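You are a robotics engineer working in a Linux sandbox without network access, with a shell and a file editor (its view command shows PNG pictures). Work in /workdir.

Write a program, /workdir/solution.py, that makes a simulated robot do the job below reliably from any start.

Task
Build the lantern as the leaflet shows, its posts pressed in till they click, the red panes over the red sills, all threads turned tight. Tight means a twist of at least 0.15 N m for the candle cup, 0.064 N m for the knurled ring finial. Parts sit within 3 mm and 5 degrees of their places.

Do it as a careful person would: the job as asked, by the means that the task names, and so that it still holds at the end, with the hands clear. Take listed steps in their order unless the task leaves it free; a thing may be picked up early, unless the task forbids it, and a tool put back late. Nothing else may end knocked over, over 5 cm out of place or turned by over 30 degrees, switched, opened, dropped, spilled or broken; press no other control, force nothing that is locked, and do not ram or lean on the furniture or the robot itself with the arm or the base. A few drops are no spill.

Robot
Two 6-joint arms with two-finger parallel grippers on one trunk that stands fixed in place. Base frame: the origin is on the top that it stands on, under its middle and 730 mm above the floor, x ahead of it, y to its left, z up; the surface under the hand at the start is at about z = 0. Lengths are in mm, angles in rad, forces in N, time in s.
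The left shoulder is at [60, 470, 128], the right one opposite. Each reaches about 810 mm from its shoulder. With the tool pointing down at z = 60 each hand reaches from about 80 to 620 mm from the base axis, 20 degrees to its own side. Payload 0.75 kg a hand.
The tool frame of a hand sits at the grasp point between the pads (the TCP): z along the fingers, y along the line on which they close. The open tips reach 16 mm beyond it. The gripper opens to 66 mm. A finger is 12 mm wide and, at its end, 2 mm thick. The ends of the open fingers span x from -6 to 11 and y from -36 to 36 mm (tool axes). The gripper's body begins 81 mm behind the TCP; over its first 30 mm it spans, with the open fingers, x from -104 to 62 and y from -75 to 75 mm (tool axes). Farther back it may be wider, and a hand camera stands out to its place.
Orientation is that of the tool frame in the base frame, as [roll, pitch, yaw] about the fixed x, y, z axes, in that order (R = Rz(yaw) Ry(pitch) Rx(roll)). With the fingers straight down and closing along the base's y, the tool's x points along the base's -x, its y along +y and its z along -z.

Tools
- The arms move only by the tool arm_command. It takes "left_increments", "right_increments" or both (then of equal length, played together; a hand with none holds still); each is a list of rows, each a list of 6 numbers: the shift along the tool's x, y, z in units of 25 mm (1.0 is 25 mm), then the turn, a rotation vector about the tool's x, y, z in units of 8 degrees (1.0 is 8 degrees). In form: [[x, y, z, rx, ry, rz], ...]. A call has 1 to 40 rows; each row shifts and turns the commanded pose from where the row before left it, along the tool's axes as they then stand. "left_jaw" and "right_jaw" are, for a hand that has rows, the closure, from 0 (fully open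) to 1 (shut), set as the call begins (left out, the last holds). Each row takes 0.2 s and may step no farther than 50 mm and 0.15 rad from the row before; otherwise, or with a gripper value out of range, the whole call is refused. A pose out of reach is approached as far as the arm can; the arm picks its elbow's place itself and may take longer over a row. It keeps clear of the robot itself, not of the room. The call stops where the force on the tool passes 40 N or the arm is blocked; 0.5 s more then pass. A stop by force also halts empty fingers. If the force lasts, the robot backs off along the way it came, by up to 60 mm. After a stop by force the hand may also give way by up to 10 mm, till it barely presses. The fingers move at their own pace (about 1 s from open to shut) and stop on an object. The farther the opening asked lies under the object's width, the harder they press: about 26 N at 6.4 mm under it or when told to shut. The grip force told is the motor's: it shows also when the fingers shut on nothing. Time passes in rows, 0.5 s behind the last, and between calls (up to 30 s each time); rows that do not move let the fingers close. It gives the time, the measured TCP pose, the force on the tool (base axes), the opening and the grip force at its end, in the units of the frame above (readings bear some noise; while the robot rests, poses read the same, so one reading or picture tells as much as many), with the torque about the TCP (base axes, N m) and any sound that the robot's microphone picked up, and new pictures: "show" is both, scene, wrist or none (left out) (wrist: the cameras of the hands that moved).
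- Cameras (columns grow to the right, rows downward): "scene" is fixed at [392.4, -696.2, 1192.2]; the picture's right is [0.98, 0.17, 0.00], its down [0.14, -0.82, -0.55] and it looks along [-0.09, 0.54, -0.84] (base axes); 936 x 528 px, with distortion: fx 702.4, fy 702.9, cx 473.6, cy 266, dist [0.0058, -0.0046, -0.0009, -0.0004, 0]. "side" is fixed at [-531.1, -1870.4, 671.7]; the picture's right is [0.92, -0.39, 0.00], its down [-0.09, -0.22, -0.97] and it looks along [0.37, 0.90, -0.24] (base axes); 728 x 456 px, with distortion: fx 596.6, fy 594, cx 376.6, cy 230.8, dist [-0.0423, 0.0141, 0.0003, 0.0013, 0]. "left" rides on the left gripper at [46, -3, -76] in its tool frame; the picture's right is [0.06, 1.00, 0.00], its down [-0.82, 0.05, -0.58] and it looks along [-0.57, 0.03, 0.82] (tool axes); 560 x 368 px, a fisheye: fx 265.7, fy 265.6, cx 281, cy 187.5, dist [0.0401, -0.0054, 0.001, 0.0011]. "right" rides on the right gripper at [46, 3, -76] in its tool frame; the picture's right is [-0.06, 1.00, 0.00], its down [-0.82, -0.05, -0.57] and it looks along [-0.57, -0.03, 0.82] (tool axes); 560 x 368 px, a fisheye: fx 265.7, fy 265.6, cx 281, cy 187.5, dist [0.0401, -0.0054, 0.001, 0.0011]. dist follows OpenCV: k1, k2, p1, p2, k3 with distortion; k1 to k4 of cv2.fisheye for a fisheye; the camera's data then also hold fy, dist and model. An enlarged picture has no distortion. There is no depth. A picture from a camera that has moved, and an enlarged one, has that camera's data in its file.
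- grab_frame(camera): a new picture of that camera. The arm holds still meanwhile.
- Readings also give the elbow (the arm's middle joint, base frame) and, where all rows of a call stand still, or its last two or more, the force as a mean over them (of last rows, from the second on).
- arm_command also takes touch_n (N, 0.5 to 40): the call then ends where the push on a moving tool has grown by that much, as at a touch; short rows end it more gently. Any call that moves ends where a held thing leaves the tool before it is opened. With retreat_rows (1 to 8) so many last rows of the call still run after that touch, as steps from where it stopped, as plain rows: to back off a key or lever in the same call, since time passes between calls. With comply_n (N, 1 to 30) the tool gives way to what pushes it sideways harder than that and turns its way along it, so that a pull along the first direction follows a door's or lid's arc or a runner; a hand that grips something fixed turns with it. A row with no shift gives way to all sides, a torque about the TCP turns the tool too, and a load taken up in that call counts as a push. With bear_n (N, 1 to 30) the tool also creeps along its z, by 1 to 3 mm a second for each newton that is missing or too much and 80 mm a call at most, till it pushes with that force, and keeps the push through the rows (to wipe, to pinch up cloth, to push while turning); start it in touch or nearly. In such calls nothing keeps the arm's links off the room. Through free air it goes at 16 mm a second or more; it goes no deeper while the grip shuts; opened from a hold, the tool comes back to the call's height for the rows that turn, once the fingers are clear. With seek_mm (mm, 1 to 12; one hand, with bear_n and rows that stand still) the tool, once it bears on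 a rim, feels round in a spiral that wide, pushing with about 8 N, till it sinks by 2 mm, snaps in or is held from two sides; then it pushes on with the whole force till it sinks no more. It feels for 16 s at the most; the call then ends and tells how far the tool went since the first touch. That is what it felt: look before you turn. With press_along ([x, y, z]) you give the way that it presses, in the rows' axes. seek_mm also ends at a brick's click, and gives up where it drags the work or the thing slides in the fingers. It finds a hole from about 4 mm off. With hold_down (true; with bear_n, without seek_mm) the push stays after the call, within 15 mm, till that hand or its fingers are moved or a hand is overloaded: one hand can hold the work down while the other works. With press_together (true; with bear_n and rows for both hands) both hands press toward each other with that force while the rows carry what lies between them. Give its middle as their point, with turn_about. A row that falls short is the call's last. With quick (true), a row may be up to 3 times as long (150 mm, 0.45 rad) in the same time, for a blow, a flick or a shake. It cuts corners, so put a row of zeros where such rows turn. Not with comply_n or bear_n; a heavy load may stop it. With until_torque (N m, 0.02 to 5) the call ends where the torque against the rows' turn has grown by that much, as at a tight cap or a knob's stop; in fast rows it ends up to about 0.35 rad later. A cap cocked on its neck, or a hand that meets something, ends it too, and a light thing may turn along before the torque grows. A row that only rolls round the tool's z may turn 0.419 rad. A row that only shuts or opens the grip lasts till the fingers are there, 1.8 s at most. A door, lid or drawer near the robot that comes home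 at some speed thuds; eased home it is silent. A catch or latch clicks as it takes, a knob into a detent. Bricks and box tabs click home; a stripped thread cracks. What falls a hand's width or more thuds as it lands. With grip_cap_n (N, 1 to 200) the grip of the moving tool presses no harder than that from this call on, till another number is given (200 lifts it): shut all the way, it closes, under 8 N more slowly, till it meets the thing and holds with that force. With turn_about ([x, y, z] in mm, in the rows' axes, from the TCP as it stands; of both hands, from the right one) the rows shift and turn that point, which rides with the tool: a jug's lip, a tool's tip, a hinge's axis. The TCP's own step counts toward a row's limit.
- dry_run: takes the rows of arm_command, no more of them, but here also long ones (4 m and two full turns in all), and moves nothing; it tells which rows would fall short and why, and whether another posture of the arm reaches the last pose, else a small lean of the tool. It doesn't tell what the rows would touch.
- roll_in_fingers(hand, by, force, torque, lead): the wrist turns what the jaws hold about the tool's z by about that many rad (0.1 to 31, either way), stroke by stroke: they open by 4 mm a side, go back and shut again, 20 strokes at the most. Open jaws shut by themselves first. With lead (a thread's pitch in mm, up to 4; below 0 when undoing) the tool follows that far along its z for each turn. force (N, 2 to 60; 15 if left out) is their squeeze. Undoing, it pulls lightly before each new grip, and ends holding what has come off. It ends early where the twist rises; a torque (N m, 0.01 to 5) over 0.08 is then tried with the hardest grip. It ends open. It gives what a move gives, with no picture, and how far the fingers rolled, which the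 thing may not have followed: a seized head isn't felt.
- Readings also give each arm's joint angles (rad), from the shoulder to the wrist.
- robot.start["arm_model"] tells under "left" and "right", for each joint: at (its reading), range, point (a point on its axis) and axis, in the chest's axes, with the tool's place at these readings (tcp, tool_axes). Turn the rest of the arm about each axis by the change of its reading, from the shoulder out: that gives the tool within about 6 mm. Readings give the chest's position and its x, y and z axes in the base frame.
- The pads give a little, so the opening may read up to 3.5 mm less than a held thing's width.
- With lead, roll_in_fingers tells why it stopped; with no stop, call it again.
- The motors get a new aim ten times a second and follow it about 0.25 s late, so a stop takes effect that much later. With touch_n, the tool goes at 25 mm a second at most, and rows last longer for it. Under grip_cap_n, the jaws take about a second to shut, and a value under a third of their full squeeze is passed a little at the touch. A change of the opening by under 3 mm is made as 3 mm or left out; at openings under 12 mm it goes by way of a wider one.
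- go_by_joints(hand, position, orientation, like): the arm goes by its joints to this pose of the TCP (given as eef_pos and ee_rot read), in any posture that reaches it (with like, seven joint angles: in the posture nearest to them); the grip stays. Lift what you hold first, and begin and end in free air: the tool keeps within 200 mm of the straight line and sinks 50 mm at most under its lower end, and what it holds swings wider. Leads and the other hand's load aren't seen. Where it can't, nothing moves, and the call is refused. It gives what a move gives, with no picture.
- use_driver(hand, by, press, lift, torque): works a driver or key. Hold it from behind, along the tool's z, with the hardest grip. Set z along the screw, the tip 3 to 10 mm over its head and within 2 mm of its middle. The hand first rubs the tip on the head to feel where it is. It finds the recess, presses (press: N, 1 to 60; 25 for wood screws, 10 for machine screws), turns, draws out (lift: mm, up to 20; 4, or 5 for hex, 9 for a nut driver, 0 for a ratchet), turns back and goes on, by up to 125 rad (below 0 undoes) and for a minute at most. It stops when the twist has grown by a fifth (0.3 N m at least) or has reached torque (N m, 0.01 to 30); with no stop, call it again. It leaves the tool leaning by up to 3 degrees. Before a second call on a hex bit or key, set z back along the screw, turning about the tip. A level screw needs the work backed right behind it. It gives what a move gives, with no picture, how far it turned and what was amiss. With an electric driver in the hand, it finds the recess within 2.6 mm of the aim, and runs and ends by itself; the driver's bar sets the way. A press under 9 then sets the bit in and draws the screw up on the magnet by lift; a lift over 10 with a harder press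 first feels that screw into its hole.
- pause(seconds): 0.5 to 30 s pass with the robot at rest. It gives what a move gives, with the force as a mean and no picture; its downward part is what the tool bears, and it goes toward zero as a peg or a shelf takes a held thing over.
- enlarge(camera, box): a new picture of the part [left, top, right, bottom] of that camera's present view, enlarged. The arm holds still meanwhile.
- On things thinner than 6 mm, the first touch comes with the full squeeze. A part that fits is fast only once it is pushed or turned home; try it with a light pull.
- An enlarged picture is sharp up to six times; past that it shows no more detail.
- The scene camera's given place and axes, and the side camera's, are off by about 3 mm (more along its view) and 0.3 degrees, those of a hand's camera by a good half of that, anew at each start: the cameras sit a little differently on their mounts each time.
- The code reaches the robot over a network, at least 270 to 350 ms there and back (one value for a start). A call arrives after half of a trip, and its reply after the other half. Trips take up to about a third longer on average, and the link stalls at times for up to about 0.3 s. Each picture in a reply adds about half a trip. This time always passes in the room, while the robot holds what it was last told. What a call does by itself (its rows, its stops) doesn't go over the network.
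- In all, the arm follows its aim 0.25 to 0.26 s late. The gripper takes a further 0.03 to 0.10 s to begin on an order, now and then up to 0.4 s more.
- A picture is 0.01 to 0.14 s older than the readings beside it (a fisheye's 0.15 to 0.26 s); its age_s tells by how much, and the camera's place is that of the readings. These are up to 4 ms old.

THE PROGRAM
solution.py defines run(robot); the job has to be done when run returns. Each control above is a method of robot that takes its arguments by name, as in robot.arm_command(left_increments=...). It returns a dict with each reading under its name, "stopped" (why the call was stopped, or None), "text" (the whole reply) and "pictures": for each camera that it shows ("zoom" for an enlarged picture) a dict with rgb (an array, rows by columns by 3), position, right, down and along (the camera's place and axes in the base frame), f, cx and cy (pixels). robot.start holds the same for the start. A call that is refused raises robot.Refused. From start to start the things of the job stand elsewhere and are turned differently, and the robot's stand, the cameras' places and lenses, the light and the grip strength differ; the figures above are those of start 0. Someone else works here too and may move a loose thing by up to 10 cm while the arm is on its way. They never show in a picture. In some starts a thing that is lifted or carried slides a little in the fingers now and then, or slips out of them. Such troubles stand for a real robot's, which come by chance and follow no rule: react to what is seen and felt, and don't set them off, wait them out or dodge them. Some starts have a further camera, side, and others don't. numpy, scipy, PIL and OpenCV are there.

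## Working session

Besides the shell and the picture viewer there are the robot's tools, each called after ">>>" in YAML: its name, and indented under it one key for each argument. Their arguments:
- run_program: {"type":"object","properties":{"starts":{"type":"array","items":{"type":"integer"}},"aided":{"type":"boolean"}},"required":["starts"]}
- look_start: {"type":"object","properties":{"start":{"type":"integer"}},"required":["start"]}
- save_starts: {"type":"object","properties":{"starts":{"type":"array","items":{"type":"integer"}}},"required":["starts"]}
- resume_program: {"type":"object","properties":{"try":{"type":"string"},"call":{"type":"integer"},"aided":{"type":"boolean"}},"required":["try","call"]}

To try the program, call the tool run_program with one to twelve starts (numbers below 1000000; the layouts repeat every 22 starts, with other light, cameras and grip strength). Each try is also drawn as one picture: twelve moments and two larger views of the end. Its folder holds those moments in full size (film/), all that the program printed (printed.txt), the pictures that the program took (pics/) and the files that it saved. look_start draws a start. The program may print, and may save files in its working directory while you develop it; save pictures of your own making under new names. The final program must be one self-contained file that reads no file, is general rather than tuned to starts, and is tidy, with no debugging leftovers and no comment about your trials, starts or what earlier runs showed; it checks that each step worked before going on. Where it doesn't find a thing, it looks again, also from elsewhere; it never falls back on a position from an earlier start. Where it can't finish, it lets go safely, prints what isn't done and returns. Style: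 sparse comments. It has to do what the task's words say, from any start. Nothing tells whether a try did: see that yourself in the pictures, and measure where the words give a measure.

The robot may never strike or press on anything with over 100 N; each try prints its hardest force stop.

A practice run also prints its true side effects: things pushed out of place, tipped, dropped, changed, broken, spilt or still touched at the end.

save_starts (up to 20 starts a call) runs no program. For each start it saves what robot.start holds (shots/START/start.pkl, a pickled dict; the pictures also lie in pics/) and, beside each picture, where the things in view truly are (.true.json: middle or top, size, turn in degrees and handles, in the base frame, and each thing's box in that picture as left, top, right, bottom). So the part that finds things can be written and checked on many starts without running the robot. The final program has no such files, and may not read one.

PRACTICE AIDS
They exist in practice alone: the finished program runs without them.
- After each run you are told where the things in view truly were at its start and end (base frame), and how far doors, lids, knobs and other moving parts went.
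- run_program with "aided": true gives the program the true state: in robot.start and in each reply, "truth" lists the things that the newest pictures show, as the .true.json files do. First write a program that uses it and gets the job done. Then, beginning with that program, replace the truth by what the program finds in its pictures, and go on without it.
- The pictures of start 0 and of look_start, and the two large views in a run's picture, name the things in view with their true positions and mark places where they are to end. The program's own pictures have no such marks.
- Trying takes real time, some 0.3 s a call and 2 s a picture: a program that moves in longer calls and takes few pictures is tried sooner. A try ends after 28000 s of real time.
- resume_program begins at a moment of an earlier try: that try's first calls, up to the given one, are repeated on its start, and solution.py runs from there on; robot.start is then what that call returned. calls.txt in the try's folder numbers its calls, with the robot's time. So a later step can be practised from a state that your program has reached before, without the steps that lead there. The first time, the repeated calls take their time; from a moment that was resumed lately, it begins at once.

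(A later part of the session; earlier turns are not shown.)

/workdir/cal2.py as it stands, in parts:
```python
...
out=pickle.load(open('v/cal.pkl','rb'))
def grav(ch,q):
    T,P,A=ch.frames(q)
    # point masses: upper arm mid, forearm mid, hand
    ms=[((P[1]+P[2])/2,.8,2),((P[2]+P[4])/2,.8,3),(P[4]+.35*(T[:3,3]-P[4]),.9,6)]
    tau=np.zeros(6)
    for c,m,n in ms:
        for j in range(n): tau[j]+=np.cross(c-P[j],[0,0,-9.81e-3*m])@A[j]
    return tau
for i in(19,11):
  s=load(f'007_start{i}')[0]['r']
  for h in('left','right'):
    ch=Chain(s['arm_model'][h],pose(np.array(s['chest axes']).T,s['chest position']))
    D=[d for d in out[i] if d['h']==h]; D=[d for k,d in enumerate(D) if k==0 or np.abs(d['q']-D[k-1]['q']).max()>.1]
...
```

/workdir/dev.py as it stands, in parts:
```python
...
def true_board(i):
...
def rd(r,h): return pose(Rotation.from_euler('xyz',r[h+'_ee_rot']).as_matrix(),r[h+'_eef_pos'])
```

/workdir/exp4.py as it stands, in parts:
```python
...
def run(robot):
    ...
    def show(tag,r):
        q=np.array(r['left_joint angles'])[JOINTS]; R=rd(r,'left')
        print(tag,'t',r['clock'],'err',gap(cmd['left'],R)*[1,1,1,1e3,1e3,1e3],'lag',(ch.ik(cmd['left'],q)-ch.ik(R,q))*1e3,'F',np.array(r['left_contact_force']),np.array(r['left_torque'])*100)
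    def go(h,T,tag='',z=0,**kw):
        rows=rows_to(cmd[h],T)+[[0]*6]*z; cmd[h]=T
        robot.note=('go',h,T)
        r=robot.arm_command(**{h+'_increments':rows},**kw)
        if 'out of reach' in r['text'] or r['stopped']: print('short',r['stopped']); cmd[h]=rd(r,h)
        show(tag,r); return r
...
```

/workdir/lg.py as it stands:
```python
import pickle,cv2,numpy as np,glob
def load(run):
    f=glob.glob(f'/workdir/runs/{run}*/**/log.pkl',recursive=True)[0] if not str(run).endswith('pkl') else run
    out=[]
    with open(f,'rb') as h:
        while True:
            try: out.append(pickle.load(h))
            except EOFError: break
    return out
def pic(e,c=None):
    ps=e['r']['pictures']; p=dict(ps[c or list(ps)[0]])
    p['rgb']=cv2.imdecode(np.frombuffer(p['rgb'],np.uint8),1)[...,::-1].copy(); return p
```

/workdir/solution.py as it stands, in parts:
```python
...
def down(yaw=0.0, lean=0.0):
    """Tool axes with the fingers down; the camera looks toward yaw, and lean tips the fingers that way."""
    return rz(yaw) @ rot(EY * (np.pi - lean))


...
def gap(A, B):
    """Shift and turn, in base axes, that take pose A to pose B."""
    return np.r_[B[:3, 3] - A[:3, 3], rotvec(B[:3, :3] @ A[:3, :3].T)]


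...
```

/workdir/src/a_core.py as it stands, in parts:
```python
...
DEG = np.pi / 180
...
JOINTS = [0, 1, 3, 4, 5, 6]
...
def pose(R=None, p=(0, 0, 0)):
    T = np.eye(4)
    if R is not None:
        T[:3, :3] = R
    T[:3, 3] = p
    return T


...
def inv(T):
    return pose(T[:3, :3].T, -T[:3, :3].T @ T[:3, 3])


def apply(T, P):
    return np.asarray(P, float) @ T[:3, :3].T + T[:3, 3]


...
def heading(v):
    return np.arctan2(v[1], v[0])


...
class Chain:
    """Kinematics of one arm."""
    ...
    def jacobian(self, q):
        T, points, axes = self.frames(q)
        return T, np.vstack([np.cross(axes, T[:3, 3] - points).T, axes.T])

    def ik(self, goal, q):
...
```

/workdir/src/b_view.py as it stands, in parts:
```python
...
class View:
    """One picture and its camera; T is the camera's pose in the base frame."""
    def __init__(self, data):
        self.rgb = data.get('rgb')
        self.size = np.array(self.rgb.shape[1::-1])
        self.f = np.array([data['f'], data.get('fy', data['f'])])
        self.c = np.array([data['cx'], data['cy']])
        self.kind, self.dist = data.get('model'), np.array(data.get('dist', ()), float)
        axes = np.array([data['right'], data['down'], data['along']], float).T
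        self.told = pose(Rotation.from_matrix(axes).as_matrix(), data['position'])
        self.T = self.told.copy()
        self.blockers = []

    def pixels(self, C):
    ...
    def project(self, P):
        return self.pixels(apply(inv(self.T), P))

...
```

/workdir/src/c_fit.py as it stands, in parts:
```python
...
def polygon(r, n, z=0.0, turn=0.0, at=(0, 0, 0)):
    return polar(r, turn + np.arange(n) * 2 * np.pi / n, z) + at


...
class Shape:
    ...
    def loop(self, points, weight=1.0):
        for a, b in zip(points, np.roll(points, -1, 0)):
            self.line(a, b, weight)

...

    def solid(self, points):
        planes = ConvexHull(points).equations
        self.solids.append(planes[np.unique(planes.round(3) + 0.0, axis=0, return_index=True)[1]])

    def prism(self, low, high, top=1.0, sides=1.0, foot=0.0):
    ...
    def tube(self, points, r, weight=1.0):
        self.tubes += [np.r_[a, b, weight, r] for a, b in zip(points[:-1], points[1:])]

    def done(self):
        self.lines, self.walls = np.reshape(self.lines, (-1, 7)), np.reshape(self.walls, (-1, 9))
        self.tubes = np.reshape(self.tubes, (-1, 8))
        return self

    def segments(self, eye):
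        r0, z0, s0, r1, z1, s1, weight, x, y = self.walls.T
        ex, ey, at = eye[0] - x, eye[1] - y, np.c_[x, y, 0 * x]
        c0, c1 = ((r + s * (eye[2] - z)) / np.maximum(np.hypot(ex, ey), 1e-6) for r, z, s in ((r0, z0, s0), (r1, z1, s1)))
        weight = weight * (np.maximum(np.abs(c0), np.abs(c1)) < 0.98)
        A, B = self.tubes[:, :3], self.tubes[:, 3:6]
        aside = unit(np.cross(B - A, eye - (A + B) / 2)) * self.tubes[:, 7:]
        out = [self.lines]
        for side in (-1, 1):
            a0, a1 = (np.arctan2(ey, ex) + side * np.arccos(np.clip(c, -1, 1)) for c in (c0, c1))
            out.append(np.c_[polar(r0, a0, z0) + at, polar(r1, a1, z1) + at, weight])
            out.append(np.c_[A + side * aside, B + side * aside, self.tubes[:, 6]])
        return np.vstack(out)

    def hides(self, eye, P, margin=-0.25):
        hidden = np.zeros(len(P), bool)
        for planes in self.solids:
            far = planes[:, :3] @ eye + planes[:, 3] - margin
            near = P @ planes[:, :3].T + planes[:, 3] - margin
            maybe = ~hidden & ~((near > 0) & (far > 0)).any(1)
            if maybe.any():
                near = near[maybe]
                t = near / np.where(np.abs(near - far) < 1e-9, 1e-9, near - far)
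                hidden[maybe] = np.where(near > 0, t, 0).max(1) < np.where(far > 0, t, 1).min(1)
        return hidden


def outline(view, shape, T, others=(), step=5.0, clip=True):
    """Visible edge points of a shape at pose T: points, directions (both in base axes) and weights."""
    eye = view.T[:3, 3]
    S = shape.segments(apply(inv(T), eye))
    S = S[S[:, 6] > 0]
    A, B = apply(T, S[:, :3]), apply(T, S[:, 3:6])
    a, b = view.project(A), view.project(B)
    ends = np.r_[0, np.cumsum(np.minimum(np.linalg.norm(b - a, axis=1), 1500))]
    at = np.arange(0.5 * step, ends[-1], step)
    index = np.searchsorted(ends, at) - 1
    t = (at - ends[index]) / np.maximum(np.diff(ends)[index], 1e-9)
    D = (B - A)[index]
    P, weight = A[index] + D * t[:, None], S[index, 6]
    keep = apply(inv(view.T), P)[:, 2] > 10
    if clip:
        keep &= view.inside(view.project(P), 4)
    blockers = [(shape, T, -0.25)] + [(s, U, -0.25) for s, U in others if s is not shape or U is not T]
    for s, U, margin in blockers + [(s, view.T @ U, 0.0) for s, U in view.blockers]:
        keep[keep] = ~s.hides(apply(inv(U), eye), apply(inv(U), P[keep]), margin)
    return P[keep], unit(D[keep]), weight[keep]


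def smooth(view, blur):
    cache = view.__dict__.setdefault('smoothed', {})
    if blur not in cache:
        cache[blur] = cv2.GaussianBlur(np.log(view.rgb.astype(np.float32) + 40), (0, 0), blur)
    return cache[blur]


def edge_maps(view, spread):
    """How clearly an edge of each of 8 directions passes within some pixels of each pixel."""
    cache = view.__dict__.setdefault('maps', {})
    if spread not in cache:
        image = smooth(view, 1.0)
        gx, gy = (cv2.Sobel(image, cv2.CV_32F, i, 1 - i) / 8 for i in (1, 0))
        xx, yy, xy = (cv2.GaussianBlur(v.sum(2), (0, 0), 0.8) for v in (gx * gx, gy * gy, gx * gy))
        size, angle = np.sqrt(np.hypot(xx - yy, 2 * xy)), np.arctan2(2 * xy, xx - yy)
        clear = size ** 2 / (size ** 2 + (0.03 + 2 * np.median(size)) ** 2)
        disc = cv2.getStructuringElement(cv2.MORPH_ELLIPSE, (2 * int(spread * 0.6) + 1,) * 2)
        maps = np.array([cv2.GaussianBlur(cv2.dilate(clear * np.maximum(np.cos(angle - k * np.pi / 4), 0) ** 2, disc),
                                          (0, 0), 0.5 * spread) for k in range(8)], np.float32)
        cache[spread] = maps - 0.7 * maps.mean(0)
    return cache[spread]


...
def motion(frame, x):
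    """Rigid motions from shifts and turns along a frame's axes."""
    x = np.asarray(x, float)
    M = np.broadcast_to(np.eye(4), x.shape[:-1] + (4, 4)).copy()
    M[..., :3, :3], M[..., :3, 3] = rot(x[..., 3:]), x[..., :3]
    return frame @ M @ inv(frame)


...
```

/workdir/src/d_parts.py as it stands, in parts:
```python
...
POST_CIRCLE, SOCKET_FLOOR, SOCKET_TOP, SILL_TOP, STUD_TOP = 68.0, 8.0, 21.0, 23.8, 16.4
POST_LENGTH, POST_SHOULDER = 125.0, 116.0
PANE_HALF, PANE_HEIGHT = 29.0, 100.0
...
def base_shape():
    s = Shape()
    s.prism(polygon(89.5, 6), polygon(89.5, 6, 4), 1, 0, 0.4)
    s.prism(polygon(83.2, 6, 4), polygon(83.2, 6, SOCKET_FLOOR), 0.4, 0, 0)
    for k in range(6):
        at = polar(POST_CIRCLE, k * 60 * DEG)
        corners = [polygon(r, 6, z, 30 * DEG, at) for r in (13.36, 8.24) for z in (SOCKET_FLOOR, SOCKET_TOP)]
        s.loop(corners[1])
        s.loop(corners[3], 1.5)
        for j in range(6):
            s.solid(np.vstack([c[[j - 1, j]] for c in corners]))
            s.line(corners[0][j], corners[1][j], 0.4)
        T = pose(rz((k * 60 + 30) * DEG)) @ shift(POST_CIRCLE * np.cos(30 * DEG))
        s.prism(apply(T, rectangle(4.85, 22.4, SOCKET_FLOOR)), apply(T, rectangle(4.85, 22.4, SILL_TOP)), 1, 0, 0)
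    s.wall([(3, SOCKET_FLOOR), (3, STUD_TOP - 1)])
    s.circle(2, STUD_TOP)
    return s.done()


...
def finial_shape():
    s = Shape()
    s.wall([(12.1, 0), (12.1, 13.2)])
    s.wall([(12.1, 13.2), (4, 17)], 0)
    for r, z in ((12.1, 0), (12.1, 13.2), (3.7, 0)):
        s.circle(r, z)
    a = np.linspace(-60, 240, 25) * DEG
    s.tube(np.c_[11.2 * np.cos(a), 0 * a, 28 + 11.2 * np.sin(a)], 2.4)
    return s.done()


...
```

View /workdir/v/b.png

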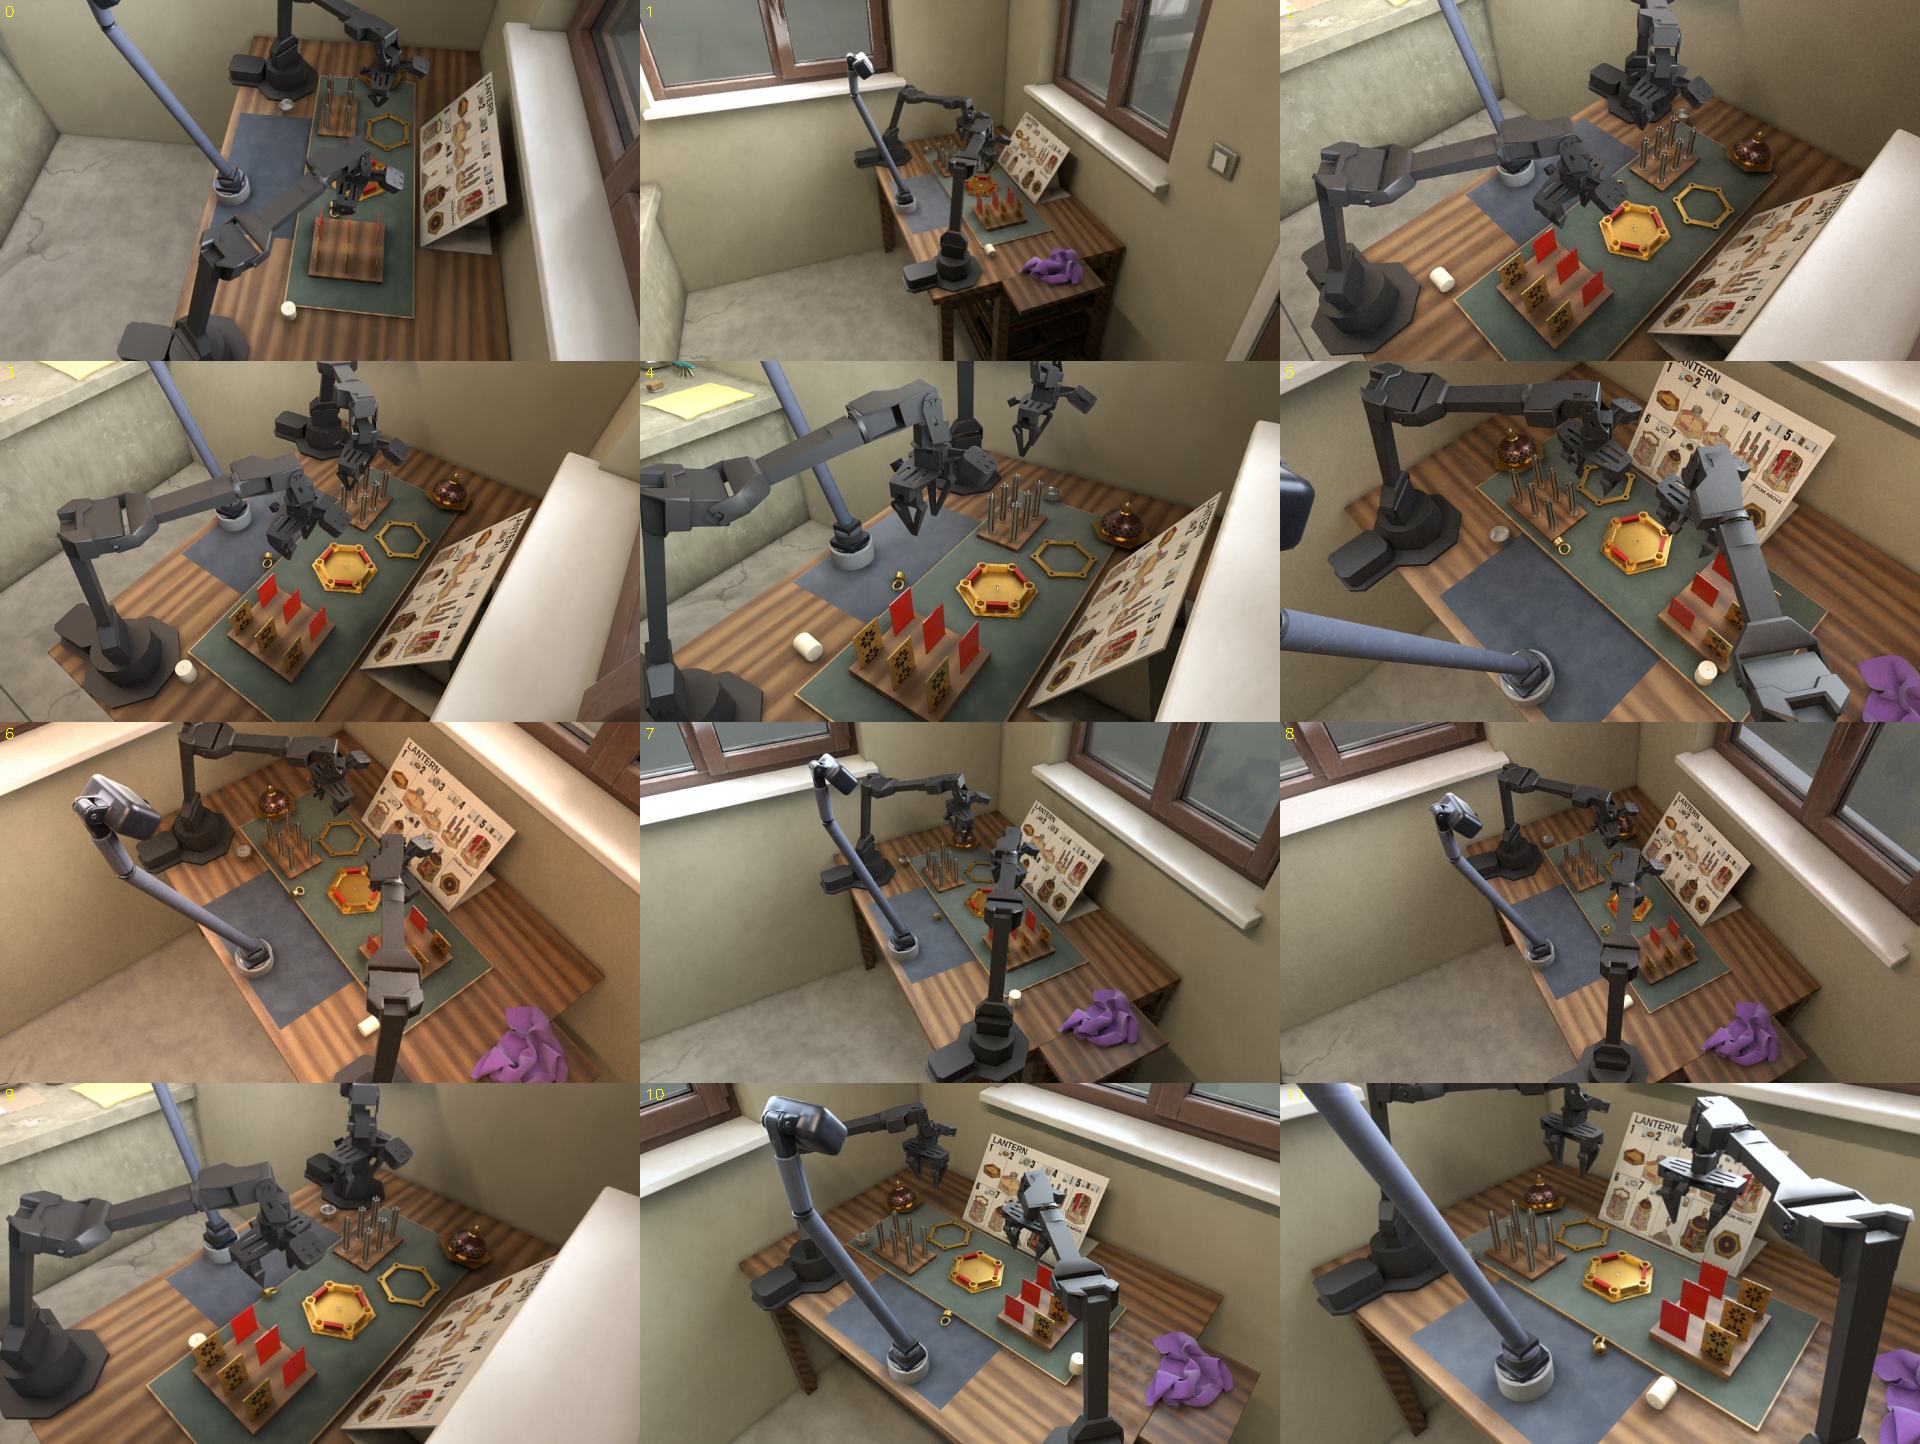

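View /workdir/v/a.png

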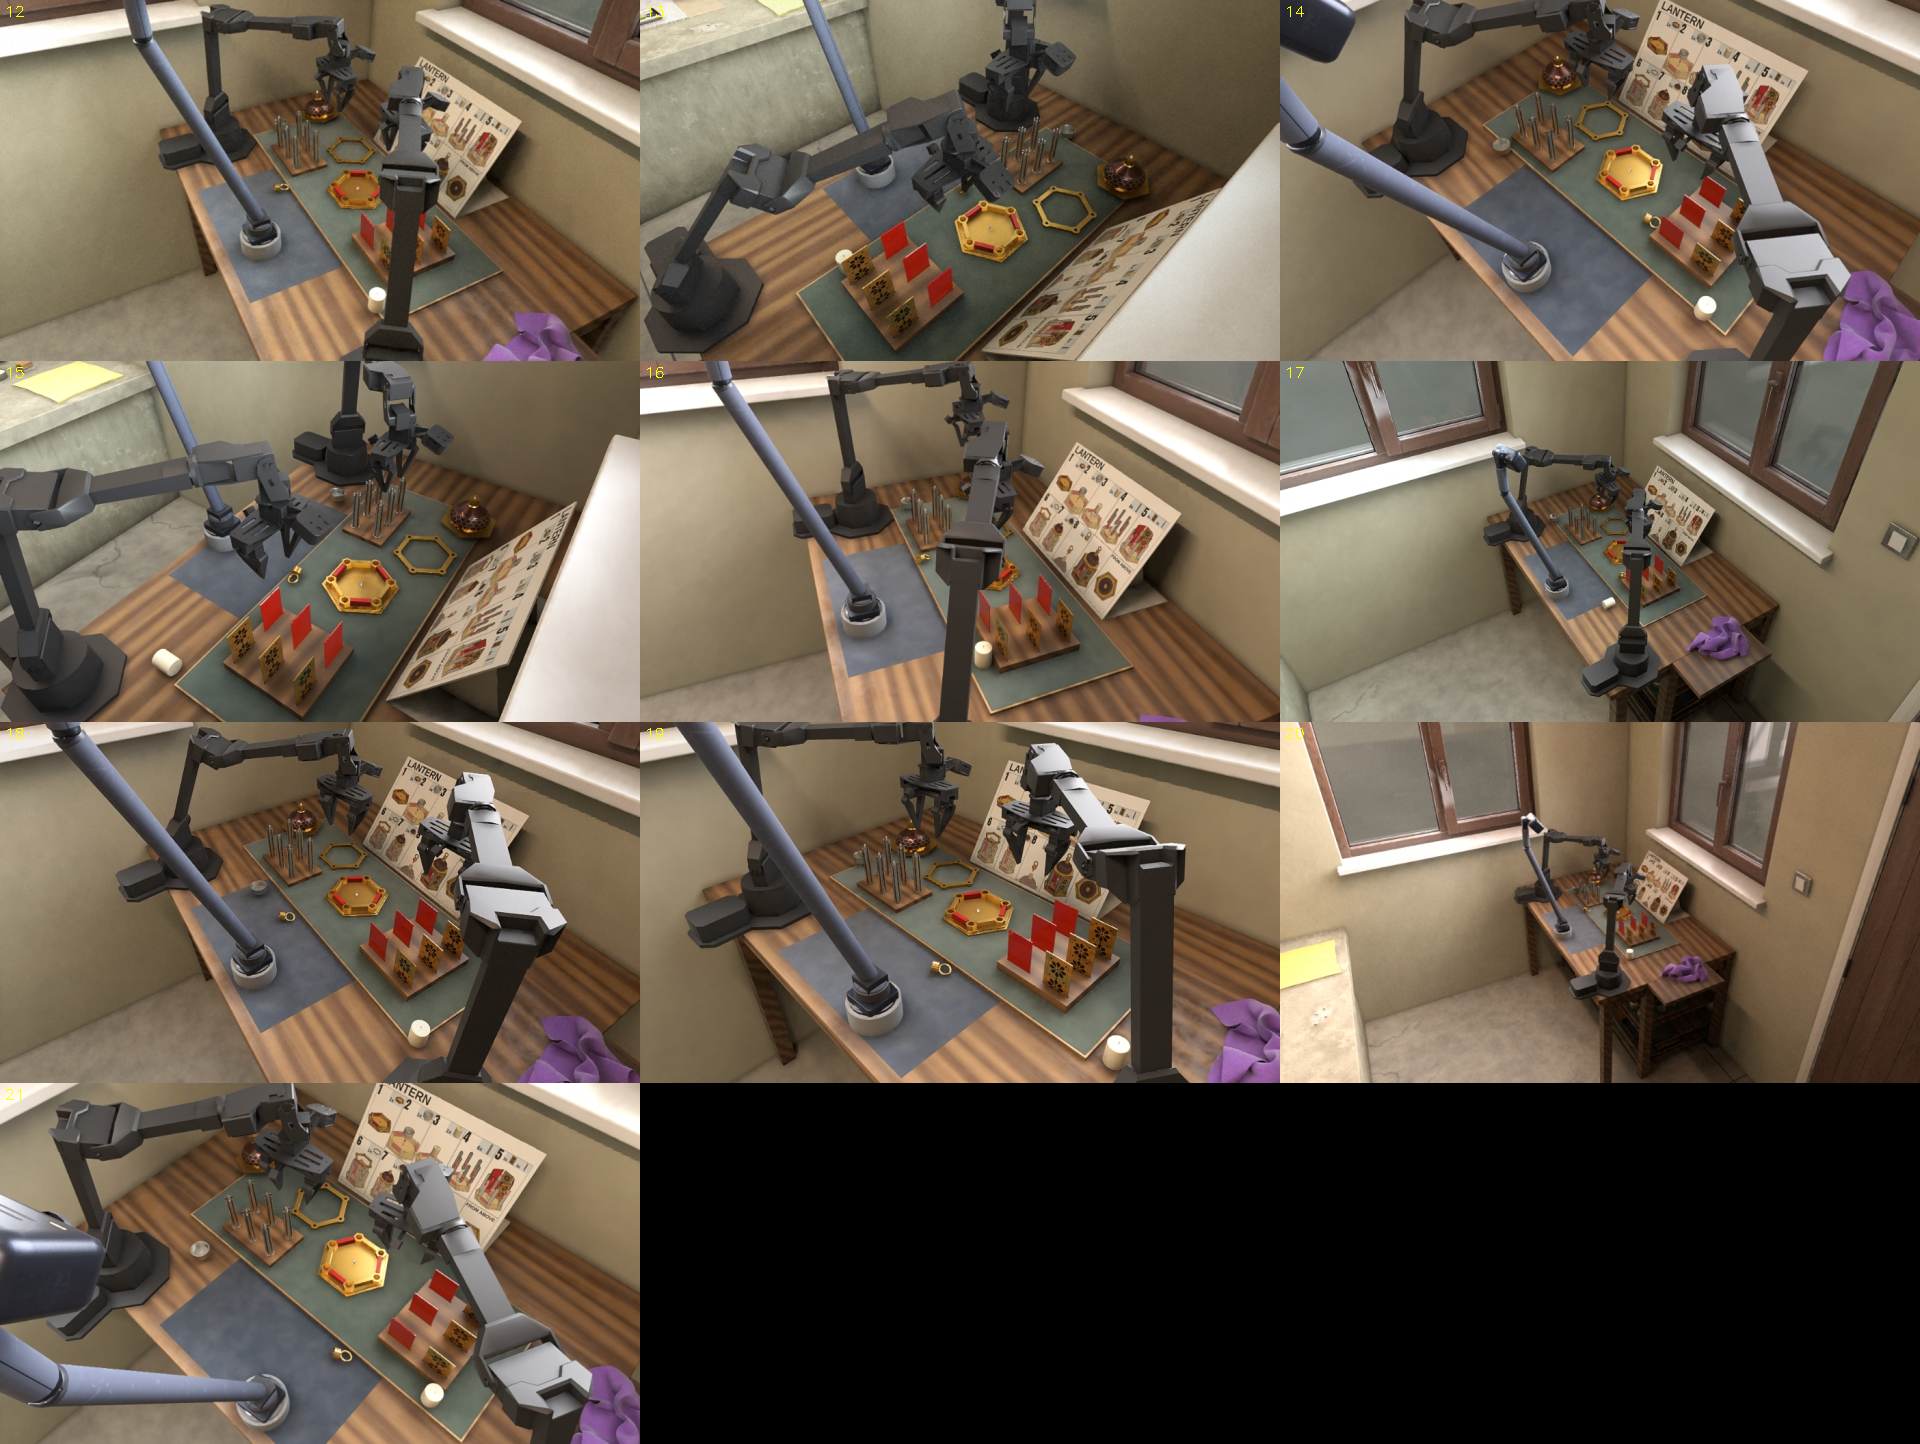

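```bash
cd /workdir && export OMP_NUM_THREADS=1 OPENBLAS_NUM_THREADS=1 && cat > t1.py <<'E'
from dev import *
V={}
for i in range(22):
    s=pickle.load(open(f'shots/{i}/start.pkl','rb')); v=View(s['pictures']['scene']); B=true_board(i); v.T=inv(B)@v.told; V[i]=v
    print(i,B[:2,3],round(heading(B[:,0])/DEG,1),'shoulders',apply(inv(B),[60,470,0])[:2],apply(inv(B),[60,-470,0])[:2])
print('elbow',apply(inv(true_board(11)),[0,510,425]),apply(inv(true_board(19)),[-5,515,424]))
def tri(obs):
    def px(i,u): k=i%12; return (np.array(u)-[640*(k%3),361*(k//3)])*936/640
    r=optimize.least_squares(lambda p:np.concatenate([V[i].project(p)-px(i,u) for i,u in obs.items()]),[0,0,100.]); return r.x.round(0),r.fun.round(0)
print('leaflet top right',tri({1:(1069,147),5:(1835,436),6:(517,824),7:(1109,856),10:(1112,1174),12:(521,121),14:(1807,72),16:(1182,507),17:(1720,501),21:(545,1154),0:(520,196)}))
print('leaflet top left',tri({6:(408,738),7:(1036,800),10:(993,1133),12:(420,58),16:(1076,443),0:(492,72),4:(1221,491),3:(531,507),15:(577,501)}))
print('leaflet bot right',tri({6:(457,910),7:(1062,922),12:(456,217),16:(1108,619),0:(420,246),2:(1647,334),3:(360,664),4:(1028,700),15:(388,697)}))
print('left sill right end top front',tri({1:(906,80),7:(859,771),8:(1506,756),17:(1526,441),20:(1548,820)}))
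print('front sill left end top front',tri({1:(1025,89),7:(1033,768),10:(981,1089),12:(416,12),16:(1062,391),17:(1653,439),20:(1647,831),0:(503,24),3:(570,453),4:(1262,421)}))
print('table corner',tri({0:(480,52),2:(1700,95),8:(1610,815)}))
E
python3 t1.py
```

```text
0 [359.63 103.85] 3.3 shoulders [-277.76  383.02] [-332.61 -555.38]
1 [383.12  17.46] -0.9 shoulders [-330.34  447.3 ] [-315.26 -492.58]
2 [368.93  61.17] -2.4 shoulders [-325.92  395.42] [-286.23 -543.74]
3 [377.8 -18. ] -8.1 shoulders [-383.32  438.42] [-251.02 -492.23]
4 [360.06  43.1 ] -5.8 shoulders [-341.51  394.53] [-246.88 -540.69]
5 [385.32  49.8 ] -2.3 shoulders [-341.71  406.99] [-304.48 -532.28]
6 [356.72  31.57] 1.7 shoulders [-283.25  447.25] [-311.85 -492.31]
7 [375.04  52.86] -3.3 shoulders [-338.23  398.56] [-284.82 -539.92]
8 [376.7  74.7] 4.9 shoulders [-282.13  420.67] [-361.62 -515.96]
9 [375.03  68.6 ] 2.7 shoulders [-296.01  415.62] [-339.75 -523.36]
10 [364.66  87.28] 1.2 shoulders [-296.58  389.02] [-316.27 -550.77]
11 [324.81  29.1 ] -1.6 shoulders [-277.26  433.18] [-250.5  -506.44]
12 [318.92  56.47] -1.8 shoulders [-271.69  405.26] [-242.38 -534.28]
13 [351.87  73.42] -2.0 shoulders [-305.79  385.95] [-272.37 -553.45]
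14 [351.22   2.  ] -2.7 shoulders [-313.03  453.7 ] [-268.57 -485.25]
15 [380.92  61.06] 2.0 shoulders [-306.23  420.04] [-339.52 -519.37]
16 [338.89  81.39] 1.3 shoulders [-269.76  395.  ] [-291.65 -544.74]
17 [365.97  48.87] -1.0 shoulders [-313.43  415.6 ] [-296.67 -524.25]
18 [353.9   22.55] -8.3 shoulders [-355.56  400.21] [-219.52 -529.89]
19 [360.69  57.51] -3.9 shoulders [-327.75  391.33] [-264.54 -546.54]
20 [373.4   50.78] 2.1 shoulders [-297.96  430.34] [-332.13 -509.04]
21 [375.37  29.92] -7.8 shoulders [-372.15  393.23] [-244.65 -538.08]
elbow [-338.38  471.46  415.  ] [-395.63  431.86  414.  ]
leaflet top right (array([ 362., -197.,  239.]), array([  9.,   4.,  -2.,  -8.,   2.,   5.,  -1.,  -3.,  -2.,   3.,   4.,  -1.,   6.,  -3., -16.,  -1.,  -1.,  14.,  -2., -11.,  -2.,  12.]))
leaflet top left (array([333., 210., 253.]), array([  2.,  -0.,   1.,  -1.,  -0.,  -2.,  -1.,  -4., -10.,  -7.,   2.,  -0.,   1.,   1.,  -1.,   4.,  -2.,   5.]))
leaflet bot right (array([ 188., -208.,    4.]), array([-10.,  -1.,  -3.,  -2.,  -2.,  -6., -23., -22.,   5.,  -1., -18.,  16.,   3.,   7.,   6.,   4.,  -1.,   5.]))
left sill right end top front (array([-234.,  516.,  400.]), array([ -6.,  -2.,  19., -12.,  -7.,   3.,  -6.,   3.,  -3.,  14.]))
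front sill left end top front (array([344., 278., 364.]), array([ 0., -4., -0., -3., -2.,  2., -3., -1.,  5.,  2.,  1.,  1., -1.,  1.,  8., -3., -2.,  1., -4.,  0.]))
table corner (array([111.,  54., 425.]), array([-86.,   7.,  30.,   7.,  66., -25.]))
```

```bash
cd /workdir && export OMP_NUM_THREADS=1 OPENBLAS_NUM_THREADS=1 && cat > cal3.py <<'E'
from dev import *
src=open('cal2.py').read(); exec(src[src.index('def grav'):src.index('for i in(19')])
np.set_printoptions(precision=2,suppress=True,linewidth=200)
for run in('007_start19','008_start19','007_start11'):
  L=load(run); s=L[0]['r']
  for h in('left','right'):
    ch=Chain(s['arm_model'][h],pose(np.array(s['chest axes']).T,s['chest position'])); A=[]
    for e in L[1:]:
        if e['name']!='arm_command' or e['note'][1]!=h: continue
        if e['r']['stopped']: break
        q=np.array(e['r'][h+'_joint angles'])[JOINTS]; qm=ch.ik(rd(e['r'],h),q); qc=ch.ik(e['note'][2],q)
        if qc is None or qm is None: continue
        T,J=ch.jacobian(q); J[:3]/=1e3
        A.append([qc-qm,-J.T@np.r_[e['r'].get(h+'_mean force',e['r'][h+'_contact_force']),e['r'][h+'_torque']],grav(ch,q)])
    A=np.array(A)
    if len(A)<10: continue
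    print(run,h,len(A))
    for j in range(6):
        X=np.c_[A[:,0,j],np.ones(len(A))]; c=np.linalg.lstsq(X,A[:,1,j],rcond=None)[0]
        print('  J',j+1,'K',c,'res',(X@c-A[:,1,j]).std().round(3),'range tau',np.percentile(A[:,1,j],[5,95]),'lag',np.percentile(A[:,0,j],[5,95])*1e3)
E
python3 cal3.py
```

```text
007_start19 left 68
  J 1 K [10.12 -0.01] res 0.1 range tau [-0.17  0.15] lag [-5.69  4.22]
  J 2 K [-1.54 -0.25] res 0.405 range tau [-0.83  0.32] lag [-22.52  15.33]
  J 3 K [131.15   0.58] res 0.83 range tau [-2.    1.68] lag [-17.01   5.29]
  J 4 K [ 2.59 -0.02] res 0.05 range tau [-0.08  0.07] lag [-3.9 11.7]
  J 5 K [-5.26 -0.07] res 0.839 range tau [-1.44  1.13] lag [-6.2  10.81]
  J 6 K [0.89 0.  ] res 0.025 range tau [-0.03  0.04] lag [-5.94  7.6 ]
007_start19 right 38
  J 1 K [ 1.72 -0.01] res 0.113 range tau [-0.21  0.18] lag [-1.89 10.84]
  J 2 K [-0.68 -0.24] res 0.352 range tau [-0.69  0.39] lag [-18.35  19.11]
  J 3 K [188.33   1.06] res 0.651 range tau [-1.72  1.67] lag [-15.05   0.39]
  J 4 K [5.08 0.02] res 0.048 range tau [-0.09  0.07] lag [-11.04   4.  ]
  J 5 K [43.1   0.11] res 0.72 range tau [-1.08  1.02] lag [-5.77  8.42]
  J 6 K [-0.45  0.01] res 0.024 range tau [-0.04  0.04] lag [-5.44 13.53]
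008_start19 left 54
  J 1 K [39.74  0.08] res 0.267 range tau [-0.49  0.46] lag [-4.91  2.19]
  J 2 K [51.37 -0.24] res 0.545 range tau [-0.98  1.07] lag [-1.17 15.78]
  J 3 K [128.35   0.37] res 0.391 range tau [-1.81  1.22] lag [-17.31   4.1 ]
  J 4 K [-9.9   0.07] res 0.084 range tau [-0.13  0.14] lag [2.62 8.72]
  J 5 K [-90.53  -0.08] res 0.34 range tau [-0.89  0.53] lag [-3.5   7.39]
  J 6 K [-0.41  0.  ] res 0.018 range tau [-0.03  0.03] lag [-7.05  5.07]
007_start11 right 38
  J 1 K [23.37 -0.16] res 0.106 range tau [-0.17  0.24] lag [ 3.57 10.85]
  J 2 K [-2.21 -0.28] res 0.259 range tau [-0.63  0.13] lag [-42.7   -1.88]
  J 3 K [81.99 -0.71] res 1.003 range tau [-1.6   1.57] lag [ 1.74 20.51]
  J 4 K [2.43 0.02] res 0.048 range tau [-0.05  0.08] lag [-7.37  3.01]
  J 5 K [17.02  0.25] res 0.726 range tau [-1.12  0.98] lag [-11.76  13.52]
  J 6 K [ 2.06 -0.  ] res 0.021 range tau [-0.03  0.04] lag [-1.88 10.43]
```

```bash
cd /workdir && mkdir -p old && cp -r src old/src1 && cat > src/a_core.py <<'E'
import cv2
import numpy as np
from scipy.spatial import ConvexHull
from scipy.spatial.transform import Rotation

DEG = np.pi / 180
EX, EY, EZ = np.eye(3)


class Trouble(Exception):
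    """A step did not go as planned."""


# ---------------------------------------------------------------- geometry

def norm(v):
    return np.linalg.norm(v, axis=-1)


def unit(v):
    return np.asarray(v, float) / np.maximum(norm(v), 1e-12)[..., None]


def rot(v):
    v = np.array(v, float)
    return Rotation.from_rotvec(v.reshape(-1, 3)).as_matrix().reshape(v.shape + (3,))


def rotvec(R):
    return Rotation.from_matrix(np.array(R).reshape(-1, 3, 3)).as_rotvec().reshape(R.shape[:-1])


def rx(a):
    return rot(np.multiply.outer(a, EX))


def ry(a):
    return rot(np.multiply.outer(a, EY))


def rz(a):
    return rot(np.multiply.outer(a, EZ))


def pose(R=np.eye(3), p=(0, 0, 0)):
    T = np.zeros(np.broadcast_shapes(np.shape(R)[:-2], np.shape(p)[:-1]) + (4, 4))
    T[..., :3, :3], T[..., :3, 3], T[..., 3, 3] = R, p, 1
    return T


def shift(p):
    return pose(p=p)


def inv(T):
    R = T[..., :3, :3].swapaxes(-1, -2)
    return pose(R, -(R @ T[..., :3, 3:])[..., 0])


def apply(T, P):
    """Points P carried by pose T; many poses give one set of points each."""
    P = np.asarray(P, float)
    return P @ T[..., :3, :3].swapaxes(-1, -2) + (T[..., None, :3, 3] if P.ndim > 1 else T[..., :3, 3])


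def gap(A, B):
    """Shift and turn, in base axes, that take pose A to pose B."""
    turn = rotvec(B[..., :3, :3] @ A[..., :3, :3].swapaxes(-1, -2))
    return np.concatenate([B[..., :3, 3] - A[..., :3, 3], turn], -1)


def moved(T, d):
    return pose(rot(d[..., 3:]) @ T[..., :3, :3], T[..., :3, 3] + d[..., :3])


def wrap(a, period=2 * np.pi):
    return (a + period / 2) % period - period / 2


def heading(v):
    return np.arctan2(v[..., 1], v[..., 0])


def polar(r, a, z=0.0):
    return np.stack(np.broadcast_arrays(r * np.cos(a), r * np.sin(a), z), -1).astype(float)


def around(n):
    return np.arange(n) * 2 * np.pi / n


def grid(*axes):
    return np.stack(np.meshgrid(*axes, indexing='ij'), -1).reshape(-1, len(axes)).astype(float)


def down(yaw=0.0, lean=0.0):
    """Tool axes with the fingers down; the camera looks toward yaw, and lean tips the fingers that way."""
    return rz(yaw) @ ry(np.pi - lean)
E
python3 - <<'E'
import re
s=open('/workdir/src/b_view.py').read()
s=s.replace("""        self.told = pose(Rotation.from_matrix(axes).as_matrix(), data['position'])
        self.T = self.told.copy()
        self.blockers = []
""","""        self.T = pose(rot(rotvec(axes)), data['position'])
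        self.blockers, self.cache = [], {}
""").replace("self.rgb = data.get('rgb')","self.rgb = data['rgb']")
open('/workdir/src/b_view.py','w').write(s)
s=open('/workdir/src/c_fit.py').read()
s=s.replace("""    def solid(self, points):
        planes = ConvexHull(points).equations
        self.solids.append(planes[np.unique(planes.round(3) + 0.0, axis=0, return_index=True)[1]])
""","""    def solid(self, points):
        self.solids.append(ConvexHull(points))
""")
s=s.replace("""        self.tubes = np.reshape(self.tubes, (-1, 8))
        return self
""","""        self.tubes = np.reshape(self.tubes, (-1, 8))
        planes = [h.equations[np.unique(h.equations.round(3) + 0.0, axis=0, return_index=True)[1]] for h in self.solids]
        self.planes = np.vstack(planes).astype(np.float32)
        self.starts = np.cumsum([0] + [len(p) for p in planes[:-1]])
        self.corners = np.vstack([h.points[h.vertices] for h in self.solids])
        self.low, self.high = self.corners.min(0), self.corners.max(0)
        self.middle = (self.low + self.high) / 2
        return self

    def skin(self, spacing):
        \"\"\"Points spread over the edges and faces of the solids.\"\"\"
        ends = np.vstack([h.points[h.simplices[:, pair]] for h in self.solids for pair in ((0, 1), (1, 2), (0, 2))])
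        P = np.vstack([np.linspace(a, b, int(2 * norm(b - a) / spacing) + 2) for a, b in ends])
        P = P[np.argsort(-norm(P - self.middle))]
        return P[np.unique(np.round(P / spacing), axis=0, return_index=True)[1]]

    def distance(self, P, cap):
        \"\"\"How far each point lies outside, as far as that is less than cap.\"\"\"
        d = np.maximum(self.low - P, P - self.high).max(1)
        near = d < cap
        heights = P[near].astype(np.float32) @ self.planes[:, :3].T + self.planes[:, 3]
        d[near] = np.maximum(np.maximum.reduceat(heights, self.starts, 1).min(1), d[near])
        return d
""")
a=s.index("    def hides(self"); b=s.index("def outline(")
s=s[:a]+'''    def hides(self, eye, P, margin=-0.25):
        ray = np.where(np.abs(P - eye) < 1e-9, 1e-9, P - eye)
        a, b = (self.low - 3 - eye) / ray, (self.high + 3 - eye) / ray
        hidden = np.maximum(np.minimum(a, b).max(1), 0) < np.minimum(np.maximum(a, b).min(1), 1)
        if hidden.any():
            near, far = (X.astype(np.float32) @ self.planes[:, :3].T + (self.planes[:, 3] - np.float32(margin))
                         for X in (P[hidden], eye))
            t = near / np.where(near == far, np.float32(1e-6), near - far)
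            enter = np.maximum.reduceat(np.where(near > 0, np.where(far > 0, 2, t), 0), self.starts, 1)
            hidden[hidden] = (enter < np.minimum.reduceat(np.where(far > 0, t, 1), self.starts, 1)).any(1)
        return hidden


'''+s[b:]
s=s.replace("""    blockers = [(shape, T, -0.25)] + [(s, U, -0.25) for s, U in others if s is not shape or U is not T]
    for s, U, margin in blockers + [(s, view.T @ U, 0.0) for s, U in view.blockers]:
        keep[keep] = ~s.hides(apply(inv(U), eye), apply(inv(U), P[keep]), margin)
""","""    blockers = [(shape, T, -0.25)] + [(s, U, -0.25) for s, U in others if s is not shape or U is not T]
    for s, U, margin in [(s, view.T @ U, margin) for s, U, margin in view.blockers] + blockers:
        if keep.any():
            R, p = U[:3, :3], U[:3, 3]
            keep[keep] = ~s.hides((eye - p) @ R, (P[keep] - p) @ R, margin)
""")
s=s.replace("""    cache = view.__dict__.setdefault('smoothed', {})
    if blur not in cache:
        cache[blur] = cv2.GaussianBlur(np.log(view.rgb.astype(np.float32) + 40), (0, 0), blur)
    return cache[blur]""","""    if ('smooth', blur) not in view.cache:
        view.cache['smooth', blur] = cv2.GaussianBlur(np.log(view.rgb.astype(np.float32) + 40), (0, 0), blur)
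    return view.cache['smooth', blur]""")
s=s.replace("""    cache = view.__dict__.setdefault('maps', {})
    if spread not in cache:""","""    if ('maps', spread) not in view.cache:""").replace("""        cache[spread] = maps - 0.7 * maps.mean(0)
    return cache[spread]""","""        view.cache['maps', spread] = maps - 0.7 * maps.mean(0)
    return view.cache['maps', spread]""")
s=s.replace("""    x = np.asarray(x, float)
    M = np.broadcast_to(np.eye(4), x.shape[:-1] + (4, 4)).copy()
    M[..., :3, :3], M[..., :3, 3] = rot(x[..., 3:]), x[..., :3]
    return frame @ M @ inv(frame)""","""    return frame @ pose(rot(x[..., 3:]), x[..., :3]) @ inv(frame)""")
s=s.replace("return polar(r, turn + np.arange(n) * 2 * np.pi / n, z) + at","return polar(r, turn + around(n), z) + at")
open('/workdir/src/c_fit.py','w').write(s)
s=open('/workdir/src/d_parts.py').read()
s=s.replace("shift(POST_CIRCLE * np.cos(30 * DEG))","shift(EX * SILL_CIRCLE)").replace("POST_LENGTH, POST_SHOULDER","SILL_CIRCLE = POST_CIRCLE * np.cos(30 * DEG)\nPOST_LENGTH, POST_SHOULDER",1)
s=s.replace("""    s.tube(np.c_[11.2 * np.cos(a), 0 * a, 28 + 11.2 * np.sin(a)], 2.4)
""","""    loop = np.c_[11.2 * np.cos(a), 0 * a, 28 + 11.2 * np.sin(a)]
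    s.tube(loop, 2.4)
    for ends in zip(loop[:-3:3], loop[3::3]):
        s.solid(np.vstack([p + 1.6 * np.r_[np.eye(3), -np.eye(3)] for p in ends]))
""")
open('/workdir/src/d_parts.py','w').write(s)
E
grep -n "run_text\|touch" -r runs/*/calls.txt | head -3; python3 - <<'E'
import sys; sys.path.insert(0,'/workdir')
from lg import *
L=load('007_start11')
for e in L:
    if e['r'].get('stopped'): print(e['r']['stopped']); print(e['r']['text'][:900]); break
E
```

```text
stopped in row 6 (left hand): the arm was blocked (upper arm on something outside); the commanded pose is now the measured one
clock: 8.9
left_eef_pos: [312.6, 326.7, 231.6]
left_ee_rot: [-2.976, 0.305, 3.101]
left_contact_force: [-0.8, 2.0, -2.8]
left_torque: [-0.01, -0.05, 0.02]
left_grip_width: 65.9
left_grasp_force: 0.1
left_joint angles: [0.506, -0.452, 0.0, 2.037, 0.016, 1.211, 0.438]
left_elbow: [-8.1, 508.1, 424.0]
right_eef_pos: [272.8, -379.1, 298.8]
right_ee_rot: [3.134, -0.002, 3.137]
right_contact_force: [0.1, 0.7, 0.3]
right_torque: [-0.06, 0.07, -0.01]
right_grip_width: 65.9
right_grasp_force: 0.0
right_joint angles: [0.398, -0.394, 0.0, 1.728, 0.007, 1.808, 0.403]
right_elbow: [4.0, -492.9, 428.1]
left joints allow a turn about the tool's z of: [3.491, -2.618]
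the left upper arm leant on something, up to 53 N
chest position: [-0.1, 0.1, 128.0]
chest axes: [[1.0, -0.0001, 0.0], [0.0001, 1.0, 0.0005], [0.0, -0.0005, 1.0]]
hardest press of base, trunk or arm so far: 52 N
stops so far: 1
stopped in r
```

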